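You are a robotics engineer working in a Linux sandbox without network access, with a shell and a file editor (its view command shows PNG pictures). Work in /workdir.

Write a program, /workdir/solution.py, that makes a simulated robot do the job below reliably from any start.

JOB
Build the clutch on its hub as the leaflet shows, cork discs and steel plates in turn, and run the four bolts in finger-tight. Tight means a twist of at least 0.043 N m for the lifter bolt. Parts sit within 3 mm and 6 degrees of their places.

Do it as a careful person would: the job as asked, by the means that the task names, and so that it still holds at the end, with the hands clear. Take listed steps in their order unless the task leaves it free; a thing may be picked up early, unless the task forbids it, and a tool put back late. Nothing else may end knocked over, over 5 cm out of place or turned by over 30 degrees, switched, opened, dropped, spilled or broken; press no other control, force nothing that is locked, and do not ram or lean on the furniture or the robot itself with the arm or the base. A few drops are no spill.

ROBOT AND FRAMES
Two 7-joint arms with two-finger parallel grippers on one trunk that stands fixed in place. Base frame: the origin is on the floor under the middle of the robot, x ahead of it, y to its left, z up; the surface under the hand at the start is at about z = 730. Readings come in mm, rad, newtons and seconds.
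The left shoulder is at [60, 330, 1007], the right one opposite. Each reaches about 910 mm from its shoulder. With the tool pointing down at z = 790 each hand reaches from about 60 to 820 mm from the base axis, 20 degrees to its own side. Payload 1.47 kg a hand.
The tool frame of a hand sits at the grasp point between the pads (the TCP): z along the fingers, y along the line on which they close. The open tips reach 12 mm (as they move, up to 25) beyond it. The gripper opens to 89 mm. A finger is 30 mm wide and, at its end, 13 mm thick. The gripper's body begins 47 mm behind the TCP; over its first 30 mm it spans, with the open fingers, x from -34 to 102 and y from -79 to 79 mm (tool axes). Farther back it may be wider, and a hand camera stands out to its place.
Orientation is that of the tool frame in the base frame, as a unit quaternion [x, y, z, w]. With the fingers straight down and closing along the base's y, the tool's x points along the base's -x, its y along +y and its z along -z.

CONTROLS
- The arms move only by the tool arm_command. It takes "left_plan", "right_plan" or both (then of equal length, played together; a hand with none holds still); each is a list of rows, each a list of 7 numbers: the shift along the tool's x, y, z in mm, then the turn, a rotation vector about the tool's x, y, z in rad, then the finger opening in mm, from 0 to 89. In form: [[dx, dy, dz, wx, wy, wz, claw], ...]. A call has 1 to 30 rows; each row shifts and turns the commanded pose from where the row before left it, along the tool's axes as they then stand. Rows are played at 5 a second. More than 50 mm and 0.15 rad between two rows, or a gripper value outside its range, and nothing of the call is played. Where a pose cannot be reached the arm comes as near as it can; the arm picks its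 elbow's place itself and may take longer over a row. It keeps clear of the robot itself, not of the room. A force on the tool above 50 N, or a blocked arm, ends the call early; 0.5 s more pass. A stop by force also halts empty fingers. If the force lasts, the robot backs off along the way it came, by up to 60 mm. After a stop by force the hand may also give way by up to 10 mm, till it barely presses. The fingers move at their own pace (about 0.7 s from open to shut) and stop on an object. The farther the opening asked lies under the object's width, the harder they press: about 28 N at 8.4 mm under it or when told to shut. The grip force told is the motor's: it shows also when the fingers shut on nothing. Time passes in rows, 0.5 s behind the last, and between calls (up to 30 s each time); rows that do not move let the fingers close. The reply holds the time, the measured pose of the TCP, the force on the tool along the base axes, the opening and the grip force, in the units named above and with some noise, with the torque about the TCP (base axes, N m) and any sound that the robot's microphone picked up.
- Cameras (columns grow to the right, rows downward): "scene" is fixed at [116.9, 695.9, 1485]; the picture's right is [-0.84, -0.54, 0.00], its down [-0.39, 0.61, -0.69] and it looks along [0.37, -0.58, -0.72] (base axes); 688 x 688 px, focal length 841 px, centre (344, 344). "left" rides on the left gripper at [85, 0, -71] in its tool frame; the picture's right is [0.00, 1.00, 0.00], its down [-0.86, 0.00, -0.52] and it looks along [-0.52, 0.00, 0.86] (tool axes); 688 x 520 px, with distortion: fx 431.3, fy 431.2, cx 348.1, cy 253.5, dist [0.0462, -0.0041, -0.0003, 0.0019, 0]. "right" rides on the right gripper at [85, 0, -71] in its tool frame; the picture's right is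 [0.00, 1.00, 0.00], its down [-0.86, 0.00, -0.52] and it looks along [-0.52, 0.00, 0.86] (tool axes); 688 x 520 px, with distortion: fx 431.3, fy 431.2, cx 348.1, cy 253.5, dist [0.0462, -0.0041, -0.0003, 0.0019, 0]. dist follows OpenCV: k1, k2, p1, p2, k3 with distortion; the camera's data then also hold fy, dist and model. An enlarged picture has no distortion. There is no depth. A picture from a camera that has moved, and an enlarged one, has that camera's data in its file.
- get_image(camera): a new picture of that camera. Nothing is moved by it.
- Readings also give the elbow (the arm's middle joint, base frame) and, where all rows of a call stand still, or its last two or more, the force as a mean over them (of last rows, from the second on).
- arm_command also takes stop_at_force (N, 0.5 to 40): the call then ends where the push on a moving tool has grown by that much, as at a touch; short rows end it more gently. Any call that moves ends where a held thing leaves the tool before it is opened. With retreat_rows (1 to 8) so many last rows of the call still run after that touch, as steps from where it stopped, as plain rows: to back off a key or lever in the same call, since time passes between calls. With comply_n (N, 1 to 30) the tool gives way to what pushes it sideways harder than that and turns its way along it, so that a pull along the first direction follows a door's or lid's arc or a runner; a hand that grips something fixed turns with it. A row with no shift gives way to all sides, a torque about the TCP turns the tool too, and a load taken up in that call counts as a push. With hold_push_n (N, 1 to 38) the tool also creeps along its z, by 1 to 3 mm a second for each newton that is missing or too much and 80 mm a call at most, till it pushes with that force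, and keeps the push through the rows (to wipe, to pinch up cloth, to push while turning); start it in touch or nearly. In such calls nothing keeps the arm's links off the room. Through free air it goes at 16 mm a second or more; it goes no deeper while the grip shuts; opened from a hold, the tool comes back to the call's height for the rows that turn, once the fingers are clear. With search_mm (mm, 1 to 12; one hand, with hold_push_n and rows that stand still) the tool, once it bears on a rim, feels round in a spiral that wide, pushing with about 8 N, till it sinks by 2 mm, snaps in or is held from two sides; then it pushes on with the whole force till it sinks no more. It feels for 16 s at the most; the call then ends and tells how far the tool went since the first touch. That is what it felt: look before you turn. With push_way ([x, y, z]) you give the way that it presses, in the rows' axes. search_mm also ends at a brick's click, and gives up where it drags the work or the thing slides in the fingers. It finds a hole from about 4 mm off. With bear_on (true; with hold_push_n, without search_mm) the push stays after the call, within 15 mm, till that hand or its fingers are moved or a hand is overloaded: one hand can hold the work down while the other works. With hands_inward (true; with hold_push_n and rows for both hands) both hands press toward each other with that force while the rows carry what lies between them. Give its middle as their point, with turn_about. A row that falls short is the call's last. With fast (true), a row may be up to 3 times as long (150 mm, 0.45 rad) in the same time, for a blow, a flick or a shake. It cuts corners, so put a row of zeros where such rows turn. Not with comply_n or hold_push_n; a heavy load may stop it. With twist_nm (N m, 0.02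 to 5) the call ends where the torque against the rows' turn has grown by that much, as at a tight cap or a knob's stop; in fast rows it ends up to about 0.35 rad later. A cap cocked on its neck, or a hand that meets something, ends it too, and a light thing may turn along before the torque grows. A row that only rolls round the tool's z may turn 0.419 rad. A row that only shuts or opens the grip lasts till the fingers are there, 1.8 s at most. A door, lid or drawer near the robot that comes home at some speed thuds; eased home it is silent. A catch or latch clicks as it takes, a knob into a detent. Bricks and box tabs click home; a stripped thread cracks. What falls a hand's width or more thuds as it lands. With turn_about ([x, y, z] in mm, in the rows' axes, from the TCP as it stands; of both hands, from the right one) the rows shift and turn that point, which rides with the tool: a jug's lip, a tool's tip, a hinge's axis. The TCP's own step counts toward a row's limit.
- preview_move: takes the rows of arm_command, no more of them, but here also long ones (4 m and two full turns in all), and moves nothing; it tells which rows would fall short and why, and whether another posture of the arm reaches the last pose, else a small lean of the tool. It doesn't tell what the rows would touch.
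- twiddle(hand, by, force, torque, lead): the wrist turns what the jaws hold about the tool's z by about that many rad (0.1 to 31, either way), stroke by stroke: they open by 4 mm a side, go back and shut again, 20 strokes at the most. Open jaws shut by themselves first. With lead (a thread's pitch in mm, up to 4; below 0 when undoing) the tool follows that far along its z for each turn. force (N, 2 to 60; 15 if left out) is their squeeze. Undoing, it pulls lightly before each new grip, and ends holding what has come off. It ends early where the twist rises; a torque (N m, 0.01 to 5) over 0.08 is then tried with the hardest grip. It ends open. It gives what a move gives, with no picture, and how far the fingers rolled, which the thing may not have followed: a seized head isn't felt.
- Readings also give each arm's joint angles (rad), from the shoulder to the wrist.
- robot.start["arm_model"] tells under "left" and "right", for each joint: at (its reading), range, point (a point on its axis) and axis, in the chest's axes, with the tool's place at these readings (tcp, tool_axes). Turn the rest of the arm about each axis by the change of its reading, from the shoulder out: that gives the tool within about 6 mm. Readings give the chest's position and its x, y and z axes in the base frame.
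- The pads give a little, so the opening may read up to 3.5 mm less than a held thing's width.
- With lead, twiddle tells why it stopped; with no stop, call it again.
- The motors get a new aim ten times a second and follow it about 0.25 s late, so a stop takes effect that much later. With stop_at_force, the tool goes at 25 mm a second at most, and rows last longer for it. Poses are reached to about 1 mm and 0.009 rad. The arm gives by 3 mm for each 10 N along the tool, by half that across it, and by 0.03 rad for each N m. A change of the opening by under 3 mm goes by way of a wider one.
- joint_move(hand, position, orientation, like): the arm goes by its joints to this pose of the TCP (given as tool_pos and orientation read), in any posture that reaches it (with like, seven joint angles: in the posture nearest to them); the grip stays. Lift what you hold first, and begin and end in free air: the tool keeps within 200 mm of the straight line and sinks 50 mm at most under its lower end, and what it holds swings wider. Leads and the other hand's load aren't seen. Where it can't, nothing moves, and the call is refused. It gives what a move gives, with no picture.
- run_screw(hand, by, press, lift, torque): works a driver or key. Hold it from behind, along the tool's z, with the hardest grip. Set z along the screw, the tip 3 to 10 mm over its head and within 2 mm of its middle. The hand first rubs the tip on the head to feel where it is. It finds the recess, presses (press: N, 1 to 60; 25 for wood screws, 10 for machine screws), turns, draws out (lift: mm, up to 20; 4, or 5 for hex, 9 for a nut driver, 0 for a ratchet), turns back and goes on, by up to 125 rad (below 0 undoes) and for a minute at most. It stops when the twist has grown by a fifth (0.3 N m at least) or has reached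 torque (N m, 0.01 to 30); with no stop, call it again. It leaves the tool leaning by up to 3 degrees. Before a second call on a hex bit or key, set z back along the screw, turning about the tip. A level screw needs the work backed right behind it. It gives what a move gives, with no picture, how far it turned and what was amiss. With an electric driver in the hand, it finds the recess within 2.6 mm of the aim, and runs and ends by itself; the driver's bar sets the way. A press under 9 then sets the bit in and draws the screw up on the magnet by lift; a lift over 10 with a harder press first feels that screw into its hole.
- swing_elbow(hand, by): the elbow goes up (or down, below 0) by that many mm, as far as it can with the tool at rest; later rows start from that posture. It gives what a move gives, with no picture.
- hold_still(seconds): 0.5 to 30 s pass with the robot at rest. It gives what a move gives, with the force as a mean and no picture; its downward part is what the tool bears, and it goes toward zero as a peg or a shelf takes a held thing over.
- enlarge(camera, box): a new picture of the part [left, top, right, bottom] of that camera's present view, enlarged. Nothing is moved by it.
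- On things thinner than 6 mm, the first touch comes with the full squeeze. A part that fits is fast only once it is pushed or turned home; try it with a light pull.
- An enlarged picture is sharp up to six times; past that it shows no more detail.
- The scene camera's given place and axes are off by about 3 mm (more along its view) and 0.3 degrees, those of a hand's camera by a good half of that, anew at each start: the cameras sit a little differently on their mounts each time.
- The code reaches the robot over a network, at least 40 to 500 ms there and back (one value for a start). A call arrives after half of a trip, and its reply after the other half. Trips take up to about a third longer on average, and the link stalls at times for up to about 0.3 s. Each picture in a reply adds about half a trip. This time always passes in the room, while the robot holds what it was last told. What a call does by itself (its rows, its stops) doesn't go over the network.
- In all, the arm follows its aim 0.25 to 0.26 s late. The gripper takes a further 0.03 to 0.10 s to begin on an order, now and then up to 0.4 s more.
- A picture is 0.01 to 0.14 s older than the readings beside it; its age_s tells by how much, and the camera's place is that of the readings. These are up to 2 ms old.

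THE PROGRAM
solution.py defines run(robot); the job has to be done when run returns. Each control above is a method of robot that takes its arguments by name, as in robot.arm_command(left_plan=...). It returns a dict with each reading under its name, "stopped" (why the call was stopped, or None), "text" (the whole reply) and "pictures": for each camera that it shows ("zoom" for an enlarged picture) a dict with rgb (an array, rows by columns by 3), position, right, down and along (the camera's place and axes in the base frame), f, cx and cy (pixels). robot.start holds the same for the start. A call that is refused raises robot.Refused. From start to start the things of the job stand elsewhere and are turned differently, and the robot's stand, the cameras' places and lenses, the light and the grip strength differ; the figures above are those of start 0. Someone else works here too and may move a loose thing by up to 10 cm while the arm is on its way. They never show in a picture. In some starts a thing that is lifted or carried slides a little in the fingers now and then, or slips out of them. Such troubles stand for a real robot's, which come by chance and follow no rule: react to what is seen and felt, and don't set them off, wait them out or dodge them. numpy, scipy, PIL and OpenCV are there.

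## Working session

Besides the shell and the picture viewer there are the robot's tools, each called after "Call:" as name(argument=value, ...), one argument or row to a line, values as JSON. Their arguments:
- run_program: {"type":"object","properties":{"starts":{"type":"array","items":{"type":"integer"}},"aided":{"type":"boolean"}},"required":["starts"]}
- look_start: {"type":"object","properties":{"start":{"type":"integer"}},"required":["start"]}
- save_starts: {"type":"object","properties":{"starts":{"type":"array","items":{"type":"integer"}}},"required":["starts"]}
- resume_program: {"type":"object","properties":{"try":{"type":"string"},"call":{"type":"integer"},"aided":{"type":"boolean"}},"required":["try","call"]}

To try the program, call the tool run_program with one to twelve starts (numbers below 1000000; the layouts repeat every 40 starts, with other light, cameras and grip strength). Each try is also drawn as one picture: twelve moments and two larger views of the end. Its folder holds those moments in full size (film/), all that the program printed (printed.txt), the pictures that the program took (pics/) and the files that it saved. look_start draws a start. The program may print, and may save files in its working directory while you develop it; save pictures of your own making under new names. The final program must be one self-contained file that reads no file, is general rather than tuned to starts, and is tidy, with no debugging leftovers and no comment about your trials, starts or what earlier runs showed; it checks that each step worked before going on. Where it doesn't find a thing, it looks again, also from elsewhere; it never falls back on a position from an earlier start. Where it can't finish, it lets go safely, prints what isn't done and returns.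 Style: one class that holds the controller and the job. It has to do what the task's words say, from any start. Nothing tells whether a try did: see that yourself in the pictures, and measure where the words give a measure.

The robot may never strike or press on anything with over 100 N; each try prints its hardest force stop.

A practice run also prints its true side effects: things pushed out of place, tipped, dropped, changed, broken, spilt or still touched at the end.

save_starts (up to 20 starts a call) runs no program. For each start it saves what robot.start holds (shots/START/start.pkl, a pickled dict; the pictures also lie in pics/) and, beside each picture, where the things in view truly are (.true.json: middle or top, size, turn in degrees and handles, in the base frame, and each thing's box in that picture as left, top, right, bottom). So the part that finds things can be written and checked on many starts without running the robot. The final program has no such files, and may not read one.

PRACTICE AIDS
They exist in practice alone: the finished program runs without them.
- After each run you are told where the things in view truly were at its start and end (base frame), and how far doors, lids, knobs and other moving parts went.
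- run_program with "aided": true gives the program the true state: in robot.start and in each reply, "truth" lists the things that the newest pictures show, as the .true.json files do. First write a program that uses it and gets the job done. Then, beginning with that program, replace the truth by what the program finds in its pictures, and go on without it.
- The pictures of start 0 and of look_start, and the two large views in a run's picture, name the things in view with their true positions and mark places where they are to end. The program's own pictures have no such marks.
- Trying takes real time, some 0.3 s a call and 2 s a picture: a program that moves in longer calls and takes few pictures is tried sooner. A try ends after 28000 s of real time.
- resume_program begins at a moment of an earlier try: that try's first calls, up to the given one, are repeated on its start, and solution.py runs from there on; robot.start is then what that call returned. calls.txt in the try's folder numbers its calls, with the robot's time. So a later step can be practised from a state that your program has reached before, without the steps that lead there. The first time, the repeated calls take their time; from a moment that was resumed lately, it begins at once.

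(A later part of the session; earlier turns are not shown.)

```bash
cd /workdir; cat src/p_handle.py
```

```text
    # ------------------------------------------------------------ picking up

    def tries_at(self, pose):
        """How often the fingers have been set to work at about this pose."""
        return sum(norm(pose[0] - position) < 15 and abs(np.diag(axes.T @ pose[1])).min() > 0.88 for position, axes in self.tried)

    def clash(self, pose, opening):
        """How far the finger tips at this pose would be in a rib, a board or the bench."""
        x, y = np.mgrid[-15:16:2, -9:10:2].reshape(2, -1)
        tips = to_world(pose, np.c_[x, y + np.sign(y) * opening / 2, np.full(len(x), tip_reach(opening))])
        return (self.ground[cells_of(tips)] - tips[:, 2]).max()

    def can_fit(self, hand, thing, grip, obstacles):
        """Whether a grip lets a hand put a thing on the hub without taking hold of it anew."""
        if thing.kind not in SLIM:
            return True
        load = as_load(thing, compose(thing.pose, grip.local), grip.width)
        if load.held[1][2, 2] > -0.62 or stands(thing, 10):
            return load.held[1][2, 2] <= -0.62
        position = next(position for kind, position in STEPS[len(self.built):] if kind == thing.kind)
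        return any(depth < POST_TOP - 2 for _, depth in self.turns_for(hand, load, position, obstacles))

    def best_grip(self, thing, least=np.inf):
        """The grip that suits a thing best, with its hand, or None if none costs under the least."""
        obstacles, over_hub = self.surroundings(thing), (self.hub.pose[0] + 100 * UP, hand_axes(180, 0))
        handicaps = {hand: 2 * rank + 2 * (self.posture(hand, over_hub) is None) + 3 * self.setbacks.count((hand, thing.kind))
                     for rank, hand in enumerate(self.hands_for(middle(thing)))}
        grips = [(grip, compose(thing.pose, grip.local)) for grip in grips_on(thing)]
        grips = [(grip.cost + 4 * self.tries_at(pose) + 3 * np.clip(self.clash(pose, grip.opening) + 0.3, 0, 3), grip, pose)
                 for grip, pose in grips]
        best = None
        for cost, grip, pose in sorted(grips, key=itemgetter(0)):
            if cost + min(handicaps.values()) >= least:
                break
            room = self.room(pose, obstacles, grip.opening, grip.width)
            cost += 1.2 * max(0, 4 - room) * (not grip.floored) + 6 * self.is_hidden(HANDS[0], pose, thing)
            stops = [(pose[0] + HOVER * grip.way + z * UP, pose[1]) for z in (0, 25, 60, 100)]
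            for hand, handicap in handicaps.items():
                strain = self.strain(hand, pose, obstacles) if room > -0.3 and cost + handicap < least else None
                if strain is None or cost + handicap + strain >= least or not all(
                        self.room(stop, obstacles, grip.opening) > min(room, 2) - 0.5
                        and self.strain(hand, stop, obstacles) is not None for stop in stops):
                    continue
                final = self.can_fit(hand, thing, grip, obstacles)
                total = cost + handicap + strain + 8 * (not final)
                if total < least:
                    least, best = total, Record(**vars(grip), hand=hand, final=final)
                    best.note = ('grip', hand, thing.kind, 'cost %.1f room %.1f' % (least, room), 'final' if final else 'TRANSFER', 'at', to_world(thing.pose, grip.point), 'tilt %.0f below %.1f width %.1f clash %.1f' % (degrees_between(thing.pose[1][:, 2], UP), grip.below, grip.width, self.clash(pose, grip.opening)), 'z', pose[1][:, 2])  #D
        return best

    def close_in(self, hand, thing, grip):
        """Brings the open fingers round a thing; tells whether they are where they should be."""
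        for _ in range(3):
            before, goal = self.push(hand), compose(thing.pose, grip.local)
            free = self.slide(hand, (goal[0] + grip.floored * UP, goal[1]), 3, stop_at_force=8)
            if grip.floored or not free:
                self.press(hand, 3, -grip.way)
            bears = self.push(hand) - before > 1.7
            if not self.see_again(hand, thing, spread(1, 1, 1, 1)):
                return False
            miss = to_world(self.tool(hand), to_local(grip.local, grip.point)) - to_world(thing.pose, grip.point)
            depth, aside = grip.below - miss @ grip.way, abs(miss @ goal[1][:, 1])
            log('  close in', miss, 'depth %.1f of %.1f aside %.1f' % (depth, grip.below, aside), 'push %.1f' % (self.push(hand) - before))  #D
            if aside < 2.5 and depth > grip.least and (bears or grip.floored or depth < grip.below + 1.4):
                return True
            if bears and aside < 2.5:
                return False
            self.shift(hand, 4 * grip.way)
        return False

    def push(self, hand):
        return self.state[hand + "_force"][2]

    def holds(self, hand):
        load = self.load[hand]
        return load is not None and self.opening(hand) > load.width - 2.2

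    def has_lost(self, hand):
        return self.load[hand] is not None and not self.holds(hand)

    def see_load(self, hand, doubt, also=()):
        """Measures where the held thing sits in the hand; gives the picture, or None if it is not seen."""
        load = self.load[hand]
        guess = Record(kind=load.kind, pose=compose(self.tool(hand), load.held))
        view = self.look(hand, np.vstack([skin(guess), *also]), 3)
        found = fit(view, load.kind, guess.pose, doubt)
        log('  load sc %.2f' % found.score, 'slid', change_between(load.held, compose(inverse(view.tool), found.pose)) * [1, 1, 1, 57, 57, 57], 'opening', self.opening(hand), self.state[hand + '_finger_force'])  #D
        if found.score < 0.4:
            return None
        load.held = compose(inverse(view.tool), found.pose)
        return view

    def lift_off(self, hand):
        """Raises the held thing, first drawing it out from under the hub's flange and the discs on it."""
        points = to_local(self.hub.pose, self.load_points(hand, self.aim[hand]))
        overhang = CORK_TEETH if self.built else FLANGE
        under = (norm(points[:, :2]) < overhang + 2) & (points[:, 2] < FLANGE_TOP)
        if under.any():
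            self.shift(hand, UP * np.clip(FLANGE_TOP - 7 - points[under, 2].max(), 0.5, 12), 3)
            way = unit(points.mean(0) * [1, 1, 0]) @ self.hub.pose[1].T
            self.shift(hand, way * (overhang + 3.5 - norm(points[:, :2]).min()), 4, stop_at_force=10)
        self.shift(hand, 26 * UP, 5)

    def drag(self, hand, thing, grip):
        """Slides a disc or plate off what it lies on, with the shut fingers on its rim."""
        centre, length = middle(thing), 32
        others = np.vstack([skin(other) for other in [self.hub, *self.loose] if norm(middle(other) - centre) > 40])
        outward = unit(to_world(thing.pose, grip.point) - centre)
        way = max((outward, -outward), key=lambda way: min(60, norm((others - centre - length * way)[:, :2]).min())
                  * self.area[cells_of(centre + 60 * way)][0])
        self.set_claw(hand, 2)
        self.shift(hand, -20 * grip.way, 2, stop_at_force=3)
        self.shift(hand, length * way, 4, hold_push_n=4, push_way=(-grip.way @ self.aim[hand][1]).tolist())
        self.shift(hand, 20 * grip.way)
        thing.pose = (thing.pose[0] + length * way, thing.pose[1])
        log('DRAGGED', desc(thing), way)  #D

    def pick_up(self, thing, grip):
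        """One go at picking a thing up; tells whether it is in the hand."""
        log(*grip.note)  #D
        hand, pose, thick = grip.hand, compose(thing.pose, grip.local), False
        self.make_way_for(hand)
        self.set_claw(hand, grip.opening)
        self.tried.append(pose)
        if not self.travel(hand, (pose[0] + HOVER * grip.way, pose[1])):
            return False
        if self.see_again(hand, thing, thing.doubt + spread(1, 1, 1, 1)) and self.close_in(hand, thing, grip):
            self.load[hand] = as_load(thing, self.tool(hand), grip.width)
            self.set_claw(hand, grip.claw, 2)
            log('  shut', self.opening(hand), self.state[hand + '_finger_force'], self.state[hand + '_force'])  #D
            thick = self.opening(hand) > grip.width + 1.3
            if self.holds(hand) and not thick:
                self.lift_off(hand)
                if self.holds(hand) and self.see_load(hand, spread(1.5, 1.5, 3, 3)):
                    self.load[hand].width = self.opening(hand)
                    self.loose = without(self.loose, thing)
                    return True
            self.let_go(hand, grip.opening)
        self.shift(hand, HOVER * grip.way)
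        if thing.kind in RINGS and not self.is_on_hub(thing) and (thick or thing.failures % 4 == 0):
            self.drag(hand, thing, grip)
        return False

    def let_go(self, hand, opening):
        self.load[hand] = None
        self.set_claw(hand, opening, 2)

    # ---------------------------------------------------------------- fitting

    def tool_for(self, load, place, height):
        """The tool's pose that holds a load over its place on the hub, at a height."""
        goal = compose(self.hub.pose, (np.r_[place[0][:2], height], place[1]))
        return compose(goal, inverse(load.held))

    def turns_for(self, hand, load, position, obstacles):
        """The ways to turn a load over its position, best first: each a place and the height it can go down to."""
        mouth, choices = DRUM_TOP if load.kind in RINGS else POST_TOP, []
        heights = np.arange(mouth + 6, max(position[2], mouth - 12), -0.5)
        for angle in range(0, 360, SHAPES[load.kind].period if load.kind not in SLIM else 15):
            place = (np.array(position, float), about_z(angle))
            strains = [self.strain(hand, self.tool_for(load, place, mouth + rise), obstacles, 0.4) for rise in (0, 50)]
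            if None in strains:
                continue
            clear = bisect(heights, False, key=lambda z: self.room(self.tool_for(load, place, z), obstacles,
                                                                   load.width + RELEASE, load.width) < 0.8)
            if clear:
                depth = heights[clear - 1]
                choices.append((max(strains) + 0.25 * depth + max(0, depth - mouth + 6), place, depth))
        if load is self.load[hand]: log('turns', [(round(float(c[0]), 1), round(float(c[2]), 1)) for c in sorted(choices, key=itemgetter(0))[:4]])  #D
        return [choice[1:] for choice in sorted(choices, key=itemgetter(0))]

    def hub_in(self, view, part):
        """The hub's pose as this view shows it, from whatever lies nearest to the part's place."""
        if part.kind in RINGS:
            return fit(view, "hub", self.hub.pose, spread(1.2, 0.8, 0.3, 0.3), [part, *self.built])
        if part.kind in ("gold", "spring"):
            return fit(view, "posts", self.hub.pose, spread(1.2, 0.5, 0.05, 0.3))
        mark = next(thing for thing in self.built if thing.kind == ("gold" if part.kind == "star" else "star"))
        covers = [thing for thing in (part, *self.built) if thing.kind == part.kind]
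        found = fit(view, mark.kind, mark.pose, spread(1.2, 0.5, 0.5, 0.5), covers)
        return Record(pose=(self.hub.pose[0] + found.pose[0] - mark.pose[0], self.hub.pose[1]), score=found.score)

    def line_up(self, hand, place, height, tolerance, tries=6):
        """Brings the load over its place until the picture shows it within the tolerance."""
        load, goal = self.load[hand], (np.r_[place[0][:2], height], place[1])
        posts = to_world(self.hub.pose, [(*post, POST_TOP) for post in POSTS])
        offsets = [np.zeros(3)]
        for attempt in range(tries):
            pose = self.tool_for(load, place, height)
            self.slide(hand, (pose[0] + np.mean(offsets[-3:], 0), pose[1]), 3, stop_at_force=6)
            view = self.holds(hand) and self.see_load(hand, spread(0.7, 0.7, 1.5, 1.5), [posts - 7, posts + 7])
            if not view:
                return False
            part = Record(kind=load.kind, pose=compose(view.tool, load.held))
            hub = self.hub_in(view, part)
            miss = change_between(compose(hub.pose, goal), part.pose)
            log('  miss', miss * [1, 1, 1, 57, 57, 57], 'hub', to_world(hub.pose, goal[0]) - to_world(self.hub.pose, goal[0]), 'sc %.2f' % hub.score, 'F', self.state[hand + '_force'])  #D
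            if norm(miss[:2]) < tolerance * (1 + 0.15 * attempt) and norm(miss[3:]) < 0.04:
                return True
            asked = to_world(self.aim[hand], load.held[0]) - to_world(self.hub.pose, goal[0])
            offsets.append((asked - miss[:3]) * [1, 1, 0])
        return norm(miss[:2]) < 2.5 * tolerance

    def sink(self, hand, way_down, enough):
        """Lowers the load onto the posts; tells whether it went down far enough."""
        start = self.tool(hand)[0][2]
        if not self.shift(hand, -way_down * UP, 1.2, stop_at_force=3.5) and start - self.tool(hand)[0][2] < enough:
            self.press(hand, 5, rows=2, search_mm=2.5)
        log('  sank %.1f of %.1f' % (start - self.tool(hand)[0][2], way_down), self.state[hand + '_force'])  #D
        return start - self.tool(hand)[0][2] >= enough

    def put_on(self, hand, position):
        """Takes the load to where it can be let go, unless it slips out; gives its place as it is turned, or None."""
        load = self.load[hand]
        kind, mouth = load.kind, DRUM_TOP if load.kind in RINGS else POST_TOP
        over = {"cork": 0.7, "steel": 0.7, "bolt": 5}.get(kind, 2)
        for turned, depth in self.turns_for(hand, load, position, self.obstacles(hand))[:4]:
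            height = max(depth, mouth + over)
            if self.travel(hand, self.tool_for(load, turned, height + 14)) or self.has_lost(hand):
                break
        else:
            return None
        for _ in range(3):
            lined_up = self.holds(hand) and self.line_up(hand, turned, height, 0.9 if kind in RINGS else 0.7)
            if lined_up and (kind in RINGS or self.sink(hand, height - depth, height - max(depth + 1, mouth - 2.5))):
                return turned
            if self.has_lost(hand):
                return turned
            self.shift(hand, 6 * UP, 3)
        return None

    # ------------------------------------------------------------------ bolts

    def height_of(self, thing):
        return to_local(self.hub.pose, thing.pose[0])[2]

    def see_bolt(self, hand, bolt):
        """Measures a bolt in its post; gives the way from the finger tips to their place on its head, or None."""
        view = self.look(hand, to_world(self.hub.pose, [(*post, POST_TOP + 6) for post in POSTS]), 12)
        hub = self.hub_in(view, bolt)
        seat = to_local(self.hub.pose, bolt.pose[0])
        found = fit(view, "bolt", (to_world(hub.pose, seat), bolt.pose[1]), spread(0.5, 2, 3, 3), any_twist=True)
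        seat[2] = to_local(hub.pose, found.pose[0])[2]
        log('  bolt', desc(found), to_local(hub.pose, found.pose[0]), 'hub sc %.2f' % hub.score)  #D
        if min(found.score, hub.score) < 0.4:
            return None
        bolt.pose, bolt.seen = (to_world(self.hub.pose, seat), found.pose[1]), True
        return to_world(hub.pose, seat + 16.3 * UP) - to_world(view.tool, tip_reach(10) * UP)

    def strokes(self, hand, offset, rolls):
        """Moves by an offset and turns a bolt by strokes of so many rows; tells whether they met a twist."""
        start = (self.aim[hand][0] + offset, self.aim[hand][1])
        rows = [(0, 4), *[(ROLL, 4)] * rolls, (0, 4), (0, 15), *[(-ROLL, 15)] * rolls, (0, 15)]
        rows = [[0, 0, 0, 0, 0, np.radians(roll), claw] for roll, claw in rows] * (29 // len(rows))
        if self.play(hand, [[*offset @ start[1], 0, 0, 0, 15]] + rows, twist_nm=FINGER_TIGHT):
            return False
        met = "torque" in self.state["stopped"]
        self.set_claw(hand, 15)
        self.slide(hand, start)
        return met

    def run_in(self, hand, bolt):
        """Turns a bolt with the fingers until it is down on its post and tight; tells whether it is.

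        Beside other bolts the fingers only have room while they close along a side of the square of posts.
        """
        crowded = any(other.kind == "bolt" and 10 < norm(other.pose[0] - bolt.pose[0]) < 36 for other in self.built)
        self.set_claw(hand, 15)
        obstacles, over, choices = self.obstacles(hand), bolt.pose[0] + (tip_reach(10) + 26) * UP, []
        for rolls, side in product((2,) if crowded else (5, 2), range(0, 360, 90)):
            sweep = [(over, self.hub.pose[1] @ hand_axes(side + ROLL * (1 - k), 0)) for k in range(rolls + 1)]
            strains = [self.strain(hand, pose, obstacles) for pose in sweep]
            if (self.hub.pose[0] - over) @ sweep[0][1][:, 0] > 0 and None not in strains:
                choices.append((max(strains) - rolls, rolls, sweep[0]))
        rolls = next((rolls for _, rolls, pose in sorted(choices, key=itemgetter(0)) if self.travel(hand, pose)), 0)
        if not rolls:
            return False
        met = tight = False
        for _ in range(36):
            before = heading(bolt.pose[1][:, 0])
            miss = self.see_bolt(hand, bolt)
            if miss is None:
                break
            log('HEIGHT %.1f' % self.height_of(bolt), 'hex %.1f' % wrap(heading(bolt.pose[1][:, 0]), 60), miss, self.state['t'])  #D
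            tight = (met and abs(wrap(heading(bolt.pose[1][:, 0]) - before, 60)) < 4
                     and self.height_of(bolt) < BOLT_SEAT + 1.8)
            if tight:
                break
            if norm(miss) > 2.6:
                self.shift(hand, miss * 0.85, 2, stop_at_force=6)
            met = norm(miss) <= 2.6 and self.strokes(hand, 0.4 * miss - rolls * 0.12 * UP, rolls)
        self.shift(hand, 25 * UP)
        return tight
```

```bash
cd /workdir; cat src/q_job.py; ls src dev
```

```text
    # --------------------------------------------------------- clearing a way

    def free_spots(self, radius, near):
        """Places with room for a part, best first: on the boards, and for a small part well between their ribs."""
        free = self.area & ~footprint(np.vstack([skin(thing) for thing in [self.hub, *self.loose]]), 6)
        even = cv2.morphologyEx(np.float32(self.ground), cv2.MORPH_GRADIENT, disc(CELL)) == 0
        room, flat = (CELL * cv2.distanceTransform(np.uint8(mask), cv2.DIST_L2, 3) for mask in (free, even))
        cost = (norm(GRID - near[:2]) / 100 + 3 * (norm(GRID - self.hub.pose[0][:2]) < radius + 150)
                + np.maximum(0, radius + 50 - room) / 10 + 3 * (self.ground == TABLE)
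                + np.maximum(0, 26 - flat) / 4 * (radius < 40))
        fits = room > radius + 15
        spots = GRID[fits][np.argsort(cost[fits])]
        while len(spots):
            yield spots[0]
            spots = spots[norm(spots - spots[0]) > 55]

    def parking_poses(self, hand):
        """Poses that hold the load over free spots, as nearly as may be the way it will rest there."""
        load, obstacles = self.load[hand], self.obstacles(hand)

        def unrest(lean):
            axes = hand_axes(0, lean) @ load.held[1]
            tip = tipping(load.kind, axes)
            return norm(tip) + 0.15 * (abs((turn(tip) @ axes)[2, 2]) < 0.8)

        axes = hand_axes(0, min(range(-30, 56), key=unrest))
        tip = tipping(load.kind, axes @ load.held[1])
        axes = turn(tip * (norm(tip) < 0.2)) @ axes
        height = TABLE + 3 - self.lowest(hand, (np.zeros(3), axes))
        for spot in self.free_spots(SHAPES[load.kind].radius, (self.aim[hand][0] + self.hub.pose[0]) / 2):
            poses = [compose((np.r_[spot, height], about_z(yaw)), (-axes @ load.held[0] * [1, 1, 0], axes))
                     for yaw in range(0, 360, 30)]
            strains = [(self.strain(hand, pose, obstacles, 0.5), pose) for pose in poses
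                       if self.room(pose, obstacles, load.width + 9, floor=RIB_TOP) > 5]
            yield from (pose for _, pose in sorted((pair for pair in strains if pair[0] is not None), key=itemgetter(0)))

    def let_go_at(self, hand, tool):
        """The load as it will rest once it is let go at a pose of the tool."""
        load = self.load[hand]
        origin, axes = compose(tool, load.held)
        centre = UP * SHAPES[load.kind].height / 2
        rest = turn(tipping(load.kind, axes)) @ axes
        origin = origin + axes @ centre - rest @ centre
        origin[2] = min(self.lowest(hand, tool), RIB_TOP) - (SURFACES[load.kind] @ rest[2]).min()
        return Record(kind=load.kind, pose=(origin, rest), failures=0, doubt=spread(2, 3, 5, 3))

    def is_handy(self, thing):
        """Whether a thing can be taken with ease from where it lies straight to the hub."""
        return thing.kind not in SLIM or self.best_grip(thing, 6) is not None

    def park(self, hand):
        """Sets the load down on a free spot of the bench, or failing that where it is."""
        opening = self.load[hand].width + 9
        handy = (pose for pose in islice(self.parking_poses(hand), 60) if self.is_handy(self.let_go_at(hand, pose)))
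        any(self.travel(hand, (position + 18 * UP, axes)) or self.has_lost(hand)
            for position, axes in islice(chain(handy, self.parking_poses(hand)), 6))
        if self.holds(hand):
            self.shift(hand, (TABLE - 1 - self.lowest(hand, self.aim[hand])) * UP, 1.5, stop_at_force=2.5)
        thing = self.let_go_at(hand, self.tool(hand))
        log('PARKED', desc(thing), 'z', self.aim[hand][1][:, 2], self.holds(hand))  #D
        self.let_go(hand, opening)
        self.shift(hand, 30 * UP, 6)
        if thing.kind == "bolt" and not stands(thing):
            self.inspect(middle(thing), CLOSE_VIEW)
        else:
            self.loose.append(thing)

    def in_way_of(self, shove, thing):
        """The other loose parts that the hand or the thing would meet in a shove."""
        stops, path = stops_of(shove), middle(thing) + np.outer(np.linspace(0, shove.length, 12), shove.way)
        near = [other for other in without(self.loose, thing) if norm(middle(other) - path[6]) < 250]
        return [other for other in near if cdist(path, skin(other)).min() < SHAPES[thing.kind].radius + 3
                or any(self.room(stop, balls(skin(other), 0), shove.opening, floor=0) < 1.5 for stop in stops)]

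    def best_shove(self, thing):
        """The shove that suits a thing best, with its hand and the parts that are to be moved first, or None."""
        fixed = self.surroundings(*self.loose)
        near = fixed[norm(fixed[:, :3] - middle(thing)) < 260]
        least, best = np.inf, None
        for shove in sorted(shoves_for(thing, near, self.hub), key=attrgetter("cost")):
            if shove.cost >= least:
                break
            stops = stops_of(shove)
            if any(self.room(stop, near, shove.opening, floor=TABLE + 5) < 0 for stop in stops):
                continue
            blockers = self.in_way_of(shove, thing)
            movable = [other for other in blockers if self.off_axis(other) > CORK_TEETH + 3 and other.failures < 4]
            cost = shove.cost + 3 * self.tries_at(shove.start) + 5 * len(blockers) - 3 * len(movable)
            for hand in HANDS if cost < least else ():
                strains = [self.strain(hand, stop, fixed) for stop in (*stops[::3], self.lifted(hand, stops[-1]))]
                if None not in strains and cost + 0.5 * max(strains) < least:
                    least, best = cost + 0.5 * max(strains), Record(**vars(shove), hand=hand, blockers=movable)
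                    best.note = ('SHOVE', hand, desc(thing), 'rel', middle(thing) - self.hub.pose[0], 'way', shove.way, shove.length, 'slope %.0f' % np.degrees(np.arcsin(-shove.start[1][2, 2])), 'bite %.0f' % ((to_world(shove.start, [0, -np.sign(shove.start[1][2, 1]) * shove.opening / 2, tip_reach(shove.opening)]) - middle(thing)) @ unit(shove.start[1][:, 2] * [1, 1, 0])), 'cost %.1f' % least, 'blockers', [(o.kind, (middle(o) - self.hub.pose[0]).round()[:2].tolist()) for o in blockers])  #D
        return best

    def shove(self, thing, shove):
        """Pushes a thing with the side of a finger to where it can be gripped, if the finger gets in behind it."""
        hand, (position, axes), before = shove.hand, shove.start, middle(thing)
        landing, inward = position - shove.inward, unit(shove.inward)
        self.tried.append(shove.start)
        self.make_way_for(hand)
        self.set_claw(hand, shove.opening)
        if not self.travel(hand, (landing - DRAW_BACK * axes[:, 2], axes)):
            return
        if not self.slide(hand, (landing, axes), 4, stop_at_force=4):
            self.shift(hand, 1.5 * UP)
        log('  landed', self.aim[hand][0] - landing, self.state[hand + '_force'])  #D
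        if norm(self.aim[hand][0] - landing) < 7:
            if not self.shift(hand, shove.inward, 1.5, stop_at_force=5):
                self.shift(hand, -1.5 * inward)
            log('  in', self.aim[hand][0] - position, self.state[hand + '_force'])  #D
            if (position - self.aim[hand][0]) @ inward < shove.bite:
                self.shift(hand, shove.length * shove.way, 3, stop_at_force=18)
                log('  shoved', self.aim[hand][0] - position, self.state[hand + '_force'])  #D
                gone = (self.aim[hand][0] - position) @ shove.way - 5
                thing.pose = (thing.pose[0] + gone * shove.way, thing.pose[1])
                self.shift(hand, -3 * shove.way - inward, 3)
            self.shift(hand, -shove.inward, 3, stop_at_force=8)
        self.shift(hand, -DRAW_BACK * axes[:, 2], 6)
        thing.failures = 0
        if not self.look_at(thing) and self.lacks(thing.kind) and over_base(self.hub, before):
            self.peek_under(heading(before + middle(thing) - 2 * self.hub.pose[0]))

    # --------------------------------------------------------------- fetching

    def off_axis(self, thing):
        return norm((middle(thing) - self.hub.pose[0])[:2])

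    def look_at(self, thing):
        """Takes stock close to a thing; tells whether it is still there."""
        place = middle(thing)
        if thing.kind in SLIM and self.off_axis(thing) < FLANGE + 6 and self.height_of(thing) < FLANGE_TOP:
            self.peek_under(heading(place - self.hub.pose[0]))
        else:
            self.inspect(place, CLOSE_VIEW)
        if any(other is thing for other in self.loose):
            return True
        if not any(norm(middle(other) - place) < 40 for other in self.of_kind(thing.kind)):
            self.inspect(place, OVERVIEW)
        return False

    def is_on_hub(self, thing):
        return self.height_of(thing) > FLANGE_TOP - 2

    def effort(self, thing):
        """How hard a part is to take; one that is left on the hub comes before all others."""
        return (8 * any(lies_on(other, thing) for other in self.loose) - 3 * any(lies_on(thing, other) for other in self.loose)
                - 1000 * self.is_on_hub(thing) + thing.failures + 2 * (not stands(thing))
                + max(self.off_axis(thing) / 200, (80 - self.off_axis(thing)) / 4))

    def top_of_pile(self, thing):
        for _ in range(4):
            thing = next((other for other in self.loose if lies_on(other, thing)), thing)
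        return thing

    def take(self, wanted):
        """One go at a part or at what is in its way, by a grip or else a shove; gives the hand that holds it, or None."""
        if not self.look_at(wanted):
            return None
        thing = self.top_of_pile(wanted)
        grip = self.best_grip(thing)
        shove = self.best_shove(thing) if grip is None or thing.failures % 4 == 3 and thing.kind not in ROUND else None
        if shove: log(*shove.note)  #D
        if shove and not shove.blockers:
            self.shove(thing, shove)
            return None
        if shove:
            thing = min(shove.blockers, key=self.effort)
            grip = self.best_grip(thing) if self.look_at(thing) else None
        elif grip is None and thing is not wanted:
            thing, grip = wanted, self.best_grip(wanted)
        thing.failures += 1 if grip else 4
        if not grip: log('NO GRIP', desc(thing), 'rel', middle(thing) - self.hub.pose[0])  #D
        if not (grip and self.pick_up(thing, grip)):
            return None
        self.load[grip.hand].final = grip.final
        return grip.hand

    def fetch(self, kind):
        """Picks up a part of a kind so that it can be fitted; gives the hand that holds it, or None."""
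        for _ in range(30):
            if not self.search(kind, 1):
                break
            hand = self.take(min(self.of_kind(kind), key=self.effort))
            if hand and self.load[hand].kind == kind and self.load[hand].final:
                return hand
            if hand:
                self.park(hand)
        return None

    # --------------------------------------------------------------- building

    def see_on_hub(self, hand, kind, place):
        """The part that has been let go over a place, with its pose taken against the hub, or None."""
        if not self.view_from(hand, self.hub.pose[0] + DRUM_TOP * UP, 220, (62, 72, 52)):
            return None
        points = skin(self.hub)
        view = self.look(hand, points[points[:, 2] > BASE_TOP + 15], 10)
        seat = Record(kind=kind, pose=compose(self.hub.pose, place))
        hub = fit(view, "hub", self.hub.pose, spread(1.5, 1.5, 0.3, 0.3), [seat, *self.built])
        rises = np.arange(0, (DRUM_TOP if kind in RINGS else POST_TOP) + 4 - place[0][2], 6)
        found = max((fit(view, kind, compose(hub.pose, (place[0] + rise * UP, place[1])), spread(1, 3, 4, 2),
                         [hub], kind == "spring") for rise in rises), key=attrgetter("score"))
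        log('RESULT', desc(found), to_local(hub.pose, found.pose[0]), 'for', place[0], 'hub %.2f' % hub.score)  #D
        if kind in RINGS and ring_by_colour(view, found.pose, [hub]) != kind:
            return None
        found.pose, found.failures = compose(self.hub.pose, compose(inverse(hub.pose), found.pose)), 0
        return found if found.score > LIKELY else None

    def misfit(self, part, place):
        """How far a part is from its place: sideways and upward in mm, tilt and twist in degrees."""
        offset, axes = compose(inverse(compose(self.hub.pose, place)), part.pose)
        twist = 0 if part.kind in SLIM else wrap(heading(axes[:, 0]), SHAPES[part.kind].period)
        return np.array([norm(offset[:2]), offset[2], degrees_between(axes[:, 2], UP), twist])

    def settle(self, hand, part, twist):
        """Presses lightly on both sides of a disc or plate on the drum and turns it back by its twist.

        One finger meets its high side first and draws it outward, off the rim of the drum.
        """
        self.set_claw(hand, 85)
        high = heading(-part.pose[1][:, 2])
        obstacles, over = self.obstacles(hand), self.hub.pose[0] + (DRUM_TOP + 14 + tip_reach(85)) * UP
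        poses = [(over, hand_axes(high + side + aside, 0)) for aside, side in product((0, 25, -25), (90, -90))]
        if any(self.travel(hand, pose) for pose in poses if self.strain(hand, pose, obstacles) is not None):
            self.shift(hand, (self.height_of(part) - DRUM_TOP - 14) * UP, 2, stop_at_force=3)
            x, y, _ = 0.5 * spoke(high) @ self.aim[hand][1]
            rolls = [np.radians(twist) / 4] * 4 if abs(twist) > 2.5 else [0.04, -0.04, -0.04, 0.04]
            rows = [(x, y, 0)] * 3 + [(0, 0, roll) for roll in rolls] + [(-x, -y, 0)] * 3
            self.play(hand, [[dx, dy, 0, 0, 0, roll, 85] for dx, dy, roll in rows], hold_push_n=3)
            self.shift(hand, (over[2] - self.aim[hand][0][2]) * UP, 5)

    def seat(self, hand, kind, place):
        """Checks the part that has been let go and helps it down; tells whether it is in its place."""
        for attempt in range(7):
            part = self.see_on_hub(hand, kind, place) or self.see_on_hub(hand, kind, place)
            if part is None:
                return False
            miss = self.misfit(part, place)
            if (abs(miss) < (2.4, 2.2, 4.5, 4.5)).all():
                self.built.append(part)
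                return True
            log('MISFIT', miss)  #D
            if miss[1] < -2.2 and kind in RINGS:
                return False
            if kind not in RINGS or miss[0] > 4 or attempt == 6:
                break
            self.settle(hand, part, miss[3])
        part.doubt = spread(1.5, 1.5, 2, 2)
        self.loose.append(part)
        return False

    def tighten(self, hand, place):
        """Runs in the bolt that has been let go in its post; tells whether it is there."""
        bolt = Record(kind="bolt", pose=compose(self.hub.pose, place), seen=False, tight=False)
        self.built.append(bolt)
        for worker in (hand, hand, other_than(hand)):
            self.make_way_for(worker)
            bolt.tight = self.run_in(worker, bolt)
            if bolt.tight:
                break
        if not bolt.seen:
            self.built.pop()
        return bolt.seen

    def add_part(self, kind, position):
        """Fetches a part and fits it; tells whether it is in its place."""
        for _ in range(8):
            hand = self.fetch(kind)
            if hand is None:
                return False
            turned = self.put_on(hand, position)
            if turned is None and self.holds(hand):
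                self.setbacks.append((hand, kind))
                self.park(hand)
                continue
            spot = to_world(self.tool(hand), self.load[hand].held[0])
            if self.has_lost(hand): log('LOST', kind, spot, 'rel', spot - self.hub.pose[0])  #D
            self.let_go(hand, self.load[hand].width + RELEASE)
            self.shift(hand, 25 * UP, 8)
            over_hub = turned is not None and norm((spot - self.hub.pose[0])[:2]) < FLANGE
            if over_hub and (self.tighten(hand, turned) if kind == "bolt" else self.seat(hand, kind, turned)):
                return True
            self.inspect(np.r_[spot[:2], TABLE], 330)
        return False

    def build(self):
        """Builds the clutch; gives what is not done, or None."""
        for hand in HANDS:
            self.swing_to(hand, self.ready_pose(hand), self.posture(hand, self.ready_pose(hand)))
            self.set_claw(hand, WIDE_OPEN)
            self.calibrate(hand)
        if not self.find_hub():
            return "the hub was not found, so nothing is built"
        self.survey()
        for t in sorted(self.loose, key=attrgetter('kind')): log('LOOSE', middle(t), desc(t))  #D
        return self.follow_leaflet()

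    def follow_leaflet(self):
        for number, (kind, position) in list(enumerate(STEPS))[len(self.built):]:
            log('STEP', number, kind, self.state['t'], 'cpu %.0f wall %.0f' % (_time.process_time(), wall()), _WAIT)  #D
            if not self.add_part(kind, position):
                return "these parts are not fitted: " + ", ".join(NAMES[name] for name, _ in STEPS[number:])
        slack = sum(part.kind == "bolt" and not part.tight for part in self.built)
        return f"{slack} of the bolts did not come tight" if slack else None

    def work(self):
        """Does the job, then empties the hands and takes them clear."""
        try:
            undone = self.build()
        except self.robot.Refused as refusal:
            undone = f"the work was broken off with {len(self.built)} of {len(STEPS)} parts fitted ({refusal})"
        for hand in HANDS:
            if self.load[hand]:
                self.park(hand)
            self.rest(hand)
        print(f"Not done: {undone}." if undone else "The clutch is built and its four bolts are finger-tight.")


def run(robot):
    Clutch(robot).work()
dev:
__pycache__
bh.py
bh2.py
build.py
census.py
cl.sh
e1.py
e2.py
e3.py
e4.py
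e5.py
e6.py
e7.py
e8.py
ed.py
fake.py
hooks.py
hubs.pkl
layouts.py
lb.py
lb2.py
lg.sh
lib.py
m_hub.py
m_noise.py
m_parts.py
meas.py
mon.log
mon.sh
mont.py
noise.pkl
off1.py
off2.py
off3.py
prof1.py
q.py
q2.py
reg.py
rib.py
rib2.py
rib3.py
show.py
star1.py
star2.py
surv.py
t1.py
t2.py
t3.py
t4.py
t5.py
t6.py
t7.py
t8.py
t9.py
tests.py
truth.py
under.py
why.py
x1.py
x2.py
x3.py
x4.py
x5.py
x6.py
x7.py
x8.py
xlib.py

src:
a_base.py
b_shapes.py
c_fit.py
d_hand.py
e_room.py
f_hint.py
m_core.py
n_travel.py
o_find.py
p_handle.py
q_job.py
```

```bash
cd /workdir; cat dev/lg.sh; grep -n "STEP" runs/065_start65/log.txt | tail -8; W=190 dev/lg.sh 065_start65 15 | head -120
```

```text
#!/bin/bash
# usage: lg.sh run fromstep [tostep]
awk -v a="STEP $2 " -v b="STEP ${3:-99} " 'index($0,a){p=1} index($0,b){p=0} p' /workdir/runs/$1/log.txt | grep -v "peaks\| travel \|  again\| hub hub\|  hint" | cut -c1-${W:-170}
540:[570/252] STEP 8 spring 860.7 cpu 201 wall 1581 {'joint_move': 140.9, 'arm_command': 315.5, 'enlarge': 367.3}
599:[632/284] STEP 9 spring 942.6 cpu 221 wall 1708 {'joint_move': 152.9, 'arm_command': 348.3, 'enlarge': 411.3}
624:[659/297] STEP 10 spring 986.2 cpu 232 wall 1777 {'joint_move': 159.8, 'arm_command': 365.2, 'enlarge': 429.1}
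645:[682/306] STEP 11 spring 1024.8 cpu 241 wall 1827 {'joint_move': 166.5, 'arm_command': 380.9, 'enlarge': 440.9}
668:[707/316] STEP 12 star 1069.2 cpu 255 wall 1899 {'joint_move': 173.1, 'arm_command': 405.7, 'enlarge': 455.0}
697:[734/328] STEP 13 bolt 1107.7 cpu 263 wall 1954 {'joint_move': 180.6, 'arm_command': 423.6, 'enlarge': 471.3}
757:[797/354] STEP 14 bolt 1282.1 cpu 274 wall 2107 {'joint_move': 186.5, 'arm_command': 520.3, 'enlarge': 505.8}
816:[863/379] STEP 15 bolt 1436.7 cpu 284 wall 2299 {'joint_move': 190.8, 'arm_command': 657.9, 'enlarge': 540.9}
[863/379] STEP 15 bolt 1436.7 cpu 284 wall 2299 {'joint_move': 190.8, 'arm_command': 657.9, 'enlarge': 540.9}
[865/379] inspect left [787.    21.39 739.1 ] 250.0 (90, 75, 62)
[868/382] grip left bolt cost 1.2 room 30.3 final at [787.06  21.06 746.61] tilt 0 below 3.5 width 10.5 clash -13.4 z [ 0.48 -0.15 -0.86]
[874/383] inspect left [787.11  21.06 738.31] 250.0 (90, 75, 62)
[876/385] GONE bolt [787.17  21.06 728.11] tilt 0.3 yaw 12.2 sc 0.60
[877/386] NEW bolt [857.07  78.19 750.76] tilt 179.8 yaw 159.9 sc 0.68
[878/386] inspect left [787.11  21.06 738.31] 390.0 (90, 75, 62)
[884/391] inspect left [858.86  78.44 739.36] 250.0 (90, 75, 62)
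[886/393] grip left bolt cost 9.6 room 19.2 TRANSFER at [857.74  79.03 744.06] tilt 179 below 5.0 width 5.8 clash -9.5 z [ 0.5  -0.5  -0.71]
[891/395]   close in [0.18 0.43 0.32] depth 4.7 of 5.0 aside 0.4 push -0.7
[892/395]   shut 5.0 26.2 [0.4, 0.3, 0.4]
[894/396]   load sc 0.00 slid [-1.15 -0.08 -0.6   0.73  5.1   2.98] opening 5.0 26.0
[898/396] inspect left [857.48  77.68 738.3 ] 250.0 (90, 75, 62)
[900/398] grip left bolt cost 9.8 room 24.0 TRANSFER at [858.53  78.47 744.64] tilt 179 below 5.0 width 5.8 clash -9.9 z [ 0.55 -0.15 -0.82]
[905/400]   close in [ 0.79 -0.22  0.15] depth 4.8 of 5.0 aside 0.0 push -0.2
[906/400]   shut 5.3 26.7 [-0.5, 0.1, 0.2]
[908/401]   load sc 0.32 slid [-0.34 -0.19 -0.03  0.06  0.35  0.04] opening 5.3 26.2
[912/401] inspect left [856.99  78.97 739.6 ] 250.0 (90, 75, 62)
[914/403] grip left bolt cost 9.9 room 20.8 TRANSFER at [857.88  80.7  745.75] tilt 179 below 5.0 width 5.8 clash -11.2 z [ 0.68  0.18 -0.71]
[920/405]   close in [ 0.75 -1.23 -0.04] depth 5.0 of 5.0 aside 1.4 push -0.8
[921/405]   shut 5.3 26.6 [-0.5, -0.1, -0.8]
[923/406]   load sc 0.38 slid [ 0.01  0.63  0.17 -0.43 -0.76 -0.44] opening 5.3 26.5
[927/406] inspect left [857.08  79.68 740.25] 250.0 (90, 75, 62)
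[929/408] SHOVE left bolt [857.77  78.86 749.69] tilt 179.5 yaw 159.9 sc 0.68 rel [327.76 203.71   1.49] way [ 0.17 -0.98  0.  ] 22.0 slope 38 bite 8 cost 2.5 blockers []
[933/408]   landed [-0. -0.  0.] [0.7, -0.3, 1.1]
[934/408]   in [-0. -0.  0.] [-0.8, 0.1, 2.8]
[935/408]   shoved [  3.82 -21.67   0.  ] [-0.2, 1.0, 3.0]
[940/408] inspect left [860.63  62.09 739.49] 250.0 (90, 75, 62)
[943/410] inspect left [860.91  62.88 738.95] 250.0 (90, 75, 62)
[945/412] grip left bolt cost 10.0 room 19.9 TRANSFER at [860.91  63.07 744.8 ] tilt 179 below 5.0 width 5.8 clash -10.2 z [ 0.5  -0.5  -0.71]
[950/414]   close in [ 0.34  0.49 -0.1 ] depth 5.1 of 5.0 aside 0.6 push -0.1
[951/414]   shut 5.1 26.4 [-0.2, 0.3, -0.2]
[953/415]   load sc 0.00 slid [-0.11 -0.31  0.22  0.45 -0.71  0.43] opening 5.1 26.3
[957/415] inspect left [860.76  63.26 739.46] 250.0 (90, 75, 62)
[959/417] grip left bolt cost 10.1 room 20.6 TRANSFER at [860.71  63.41 745.45] tilt 179 below 5.0 width 5.8 clash -10.9 z [ 0.71 -0.   -0.71]
[965/419]   close in [ 0.7  -0.6   0.48] depth 4.5 of 5.0 aside 0.6 push 0.5
[966/419]   shut 5.1 25.8 [-1.1, 0.1, 0.0]
[968/420]   load sc 0.33 slid [ 0.12  0.59  0.19 -0.09 -0.47 -0.08] opening 5.1 26.8
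[972/420] inspect left [861.75  63.02 737.96] 250.0 (90, 75, 62)
[974/422] grip left bolt cost 13.9 room 19.2 TRANSFER at [859.8  63.1 744.1] tilt 179 below 5.0 width 5.8 clash -9.5 z [ 0.5  -0.5  -0.71]
[979/424]   close in [ 0.49 -0.03  0.08] depth 4.9 of 5.0 aside 0.3 push 0.3
[980/424]   shut 5.3 26.9 [-0.3, -0.1, 0.3]
[982/425]   load sc 0.30 slid [-0.55 -0.17 -0.61  0.1   2.47  0.15] opening 5.3 26.4
[986/425] inspect left [859.93  63.28 739.03] 250.0 (90, 75, 62)
[988/427] SHOVE left bolt [859.89  63.22 748.53] tilt 179.2 yaw 159.9 sc 0.68 rel [329.88 188.01   0.33] way [ 0.17 -0.98  0.  ] 22.0 slope 32 bite 8 cost 2.9 blockers []
[992/427]   landed [-0. -0. -0.] [-0.4, 0.7, 2.0]
[993/427]   in [ 0.  0. -0.] [-0.6, -1.0, 2.3]
[994/427]   shoved [  3.82 -21.67  -0.  ] [-1.2, 0.3, 3.4]
[999/427] inspect left [862.75  46.38 738.33] 250.0 (90, 75, 62)
[1002/429] inspect left [863.39  46.82 737.5 ] 250.0 (90, 75, 62)
[1004/431] grip left bolt cost 10.2 room 10.5 TRANSFER at [863.11  46.58 743.14] tilt 179 below 5.0 width 5.8 clash -8.6 z [ 0.71 -0.   -0.71]
[1010/433]   close in [-0.13  0.61 -0.41] depth 5.4 of 5.0 aside 0.6 push 0.5
[1011/433]   shut 5.2 26.4 [-0.8, 0.2, 0.6]
[1013/434]   load sc 0.29 slid [-0.08  0.19 -0.26  0.12  0.71  0.12] opening 5.2 26.5
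[1017/434] inspect left [863.14  47.18 736.64] 250.0 (90, 75, 62)
[1019/436] grip left bolt cost 10.4 room 18.0 TRANSFER at [863.31  47.04 742.92] tilt 179 below 5.0 width 5.8 clash -8.4 z [ 0.5  -0.5  -0.71]
[1024/438]   close in [ 0.09  0.81 -0.03] depth 5.0 of 5.0 aside 0.6 push -0.9
[1025/438]   shut 5.0 25.9 [0.9, 0.9, 0.4]
[1027/439]   load sc 0.33 slid [-0.3  -1.39 -0.2  -0.2   0.91 -0.23] opening 5.0 26.6
[1031/439] inspect left [862.66  47.2  738.03] 250.0 (90, 75, 62)
[1033/441] grip left bolt cost 14.2 room 10.9 TRANSFER at [863.18  47.18 744.31] tilt 179 below 5.0 width 5.8 clash -9.8 z [ 0.71 -0.   -0.71]
[1039/443]   close in [ 0.05  0.54 -0.05] depth 5.0 of 5.0 aside 0.5 push -0.8
[1040/443]   shut 5.6 26.2 [0.3, -1.2, -0.1]
[1042/444]   load sc 0.33 slid [-0.48  0.02 -0.35  0.2   2.21  0.18] opening 5.6 26.5
[1046/444] inspect left [862.6   46.81 737.55] 250.0 (90, 75, 62)
[1048/446] SHOVE left bolt [862.61  48.13 747.34] tilt 179.1 yaw 159.9 sc 0.68 rel [332.66 172.85  -0.86] way [-0. -1.  0.] 22.0 slope 32 bite 4 cost 7.0 blockers []
[1052/446] arm_command STOP stopped in row 12 (left hand): touch
[1053/446]   landed [-2.7   0.08  3.84] [-0.2, 0.4, 0.6]
[1054/446]   in [-2.7   0.08  3.84] [-0.4, 0.1, 0.5]
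[1055/446]   shoved [ -2.7  -21.92   3.84] [0.5, 0.7, 1.3]
[1060/446] inspect left [862.58  31.05 737.14] 250.0 (90, 75, 62)
[1063/448] inspect left [864.39  31.92 737.28] 250.0 (90, 75, 62)
[1065/450] grip left bolt cost 11.1 room 18.9 TRANSFER at [864.65  32.02 743.83] tilt 179 below 5.0 width 5.8 clash -9.3 z [ 0.61 -0.35 -0.71]
[1071/452]   close in [-0.23  0.01 -0.29] depth 5.3 of 5.0 aside 0.1 push -0.4
[1072/452]   shut 5.1 26.3 [0.8, 0.3, 0.5]
[1074/453]   load sc 0.00 slid [ 1.33  0.12 -0.18  1.07 -3.25  0.56] opening 5.1 26.1
[1078/453] inspect left [862.72  32.16 737.71] 250.0 (90, 75, 62)
[1080/455] GONE bolt [862.98  32.28 747.91] tilt 178.4 yaw 160.4 sc 0.68
[1081/456] NEW bolt [841.63   2.84 735.59] tilt 70.8 yaw 31.5 sc 0.69
[1082/456] inspect left [847.73  10.3  738.94] 250.0 (90, 75, 62)
[1084/458] NO GRIP bolt [842.81   4.14 734.95] tilt 70.1 yaw 31.6 sc 0.69 rel [318.93 136.48   0.42]
[1087/458] inspect right [ 551.86 -112.9   746.  ] 210 (33, 40)
[1090/461] SHOVE left bolt [579.77 -97.72 737.95] tilt 0.5 yaw 10.8 sc 0.66 rel [49.87 27.08 10.15] way [ 0.94 -0.34  0.  ] 22.0 slope 32 bite 10 cost 3.6 blockers []
[1095/461]   landed [0. 0. 0.] [-0.7, 0.4, -0.3]
[1096/461]   in [-0.  0.  0.] [0.5, -0.3, -0.4]
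[1097/461]   shoved [20.67 -7.52  0.  ] [0.2, 0.5, 0.0]
[1103/461] inspect right [ 595.76 -103.61  748.15] 250.0 (90, 75, 62)
[1106/464] GONE bolt [ 595.75 -103.53  737.95] tilt 0.5 yaw 10.8 sc 0.66
[1107/465] NEW bolt [ 620.35 -133.27  735.24] tilt 73.4 yaw -168.6 sc 0.69
[1108/465] inspect right [ 612.38 -127.61  738.16] 250.0 (90, 75, 62)
[1111/468] grip right bolt cost 12.3 room 3.7 TRANSFER at [ 611.   -124.89  738.88] tilt 73 below 5.0 width 13.5 clash 0.3 z [-0.14  0.1  -0.98]
[1117/470]   close in [0.48 0.29 2.8 ] depth 2.2 of 5.0 aside 0.5 push 4.2
[1118/470]   shut 13.6 20.3 [0.8, 0.3, 3.0]
[1120/471]   load sc 0.88 slid [-0.34 -0.58  0.13  0.93  0.15 -0.3 ] opening 13.6 19.9
[1120/471] carry right [570.96  73.56 779.22]
[1122/471] arm_command STOP stopped in row 15 (right hand): touch
[1122/471] PARKED bolt [570.74  73.35 737.17] tilt 72.0 yaw -165.5 sc 0.00 z [-0.15  0.09 -0.98] True
[1126/471] inspect left [562.37  78.24 740.32] 250.0 (90, 75, 62)
[1129/473] inspect left [848.84  11.59 738.42] 250.0 (90, 75, 62)
[1131/475] NO GRIP bolt [842.21   2.08 735.76] tilt 70.2 yaw 30.1 sc 0.69 rel [318.28 134.46   1.21]
[1132/475] inspect left [848.2    9.57 739.21] 250.0 (90, 75, 62)
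[1134/477] NO GRIP bolt [842.75   2.45 733.92] tilt 70.5 yaw 28.8 sc 0.69 rel [318.77 134.9   -0.68]
[1135/477] inspect left [848.69  10.01 737.32] 250.0 (90, 75, 62)
[1137/479] NO GRIP bolt [843.06   2.59 732.56] tilt 70.7 yaw 27.5 sc 0.69 rel [319.03 135.1   -2.07]
[1138/479] inspect left [848.95  10.21 735.93] 250.0 (90, 75, 62)
[1140/481] NO GRIP bolt [843.15   2.68 731.98] tilt 70.6 yaw 27.3 sc 0.69 rel [319.1  135.19  -2.64]
[1141/481] inspect left [849.02  10.31 735.36] 250.0 (90, 75, 62)
[1143/483] NO GRIP bolt [843.43   2.73 732.41] tilt 70.3 yaw 26.7 sc 0.69 rel [319.45 135.17  -2.16]
[1144/483] inspect left [849.37  10.29 735.84] 250.0 (90, 75, 62)
[1146/485] NO GRIP bolt [843.26   2.63 732.17] tilt 70.7 yaw 25.0 sc 0.69 rel [319.2  135.15  -2.45]
[1147/485] inspect left [849.11  10.26 735.55] 250.0 (90, 75, 62)
[1149/487] NO GRIP bolt [843.14   2.64 731.9 ] tilt 70.7 yaw 21.7 sc 0.69 rel [319.08 135.17  -2.73]
[1150/487] inspect left [848.99  10.28 735.27] 250.0 (90, 75, 62)
[1152/489] NO GRIP bolt [843.09   2.63 731.71] tilt 70.8 yaw 18.9 sc 0.69 rel [319.03 135.17  -2.92]
[1153/489] inspect left [848.94  10.28 735.08] 250.0 (90, 75, 62)
[1155/491] NO GRIP bolt [843.15   2.63 731.55] tilt 70.7 yaw 18.1 sc 0.69 rel [319.11 135.14  -3.09]
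[1156/491] inspect left [849.02  10.26 734.91] 250.0 (90, 75, 62)
[1158/493] NO GRIP bolt [843.18   2.55 731.36] tilt 70.8 yaw 17.4 sc 0.69 rel [319.13 135.07  -3.28]
[1159/493] inspect left [849.05  10.19 734.72] 250.0 (90, 75, 62)
[1161/495] NO GRIP bolt [843.2    2.53 731.19] tilt 70.8 yaw 17.0 sc 0.69 rel [319.15 135.05  -3.46]
```

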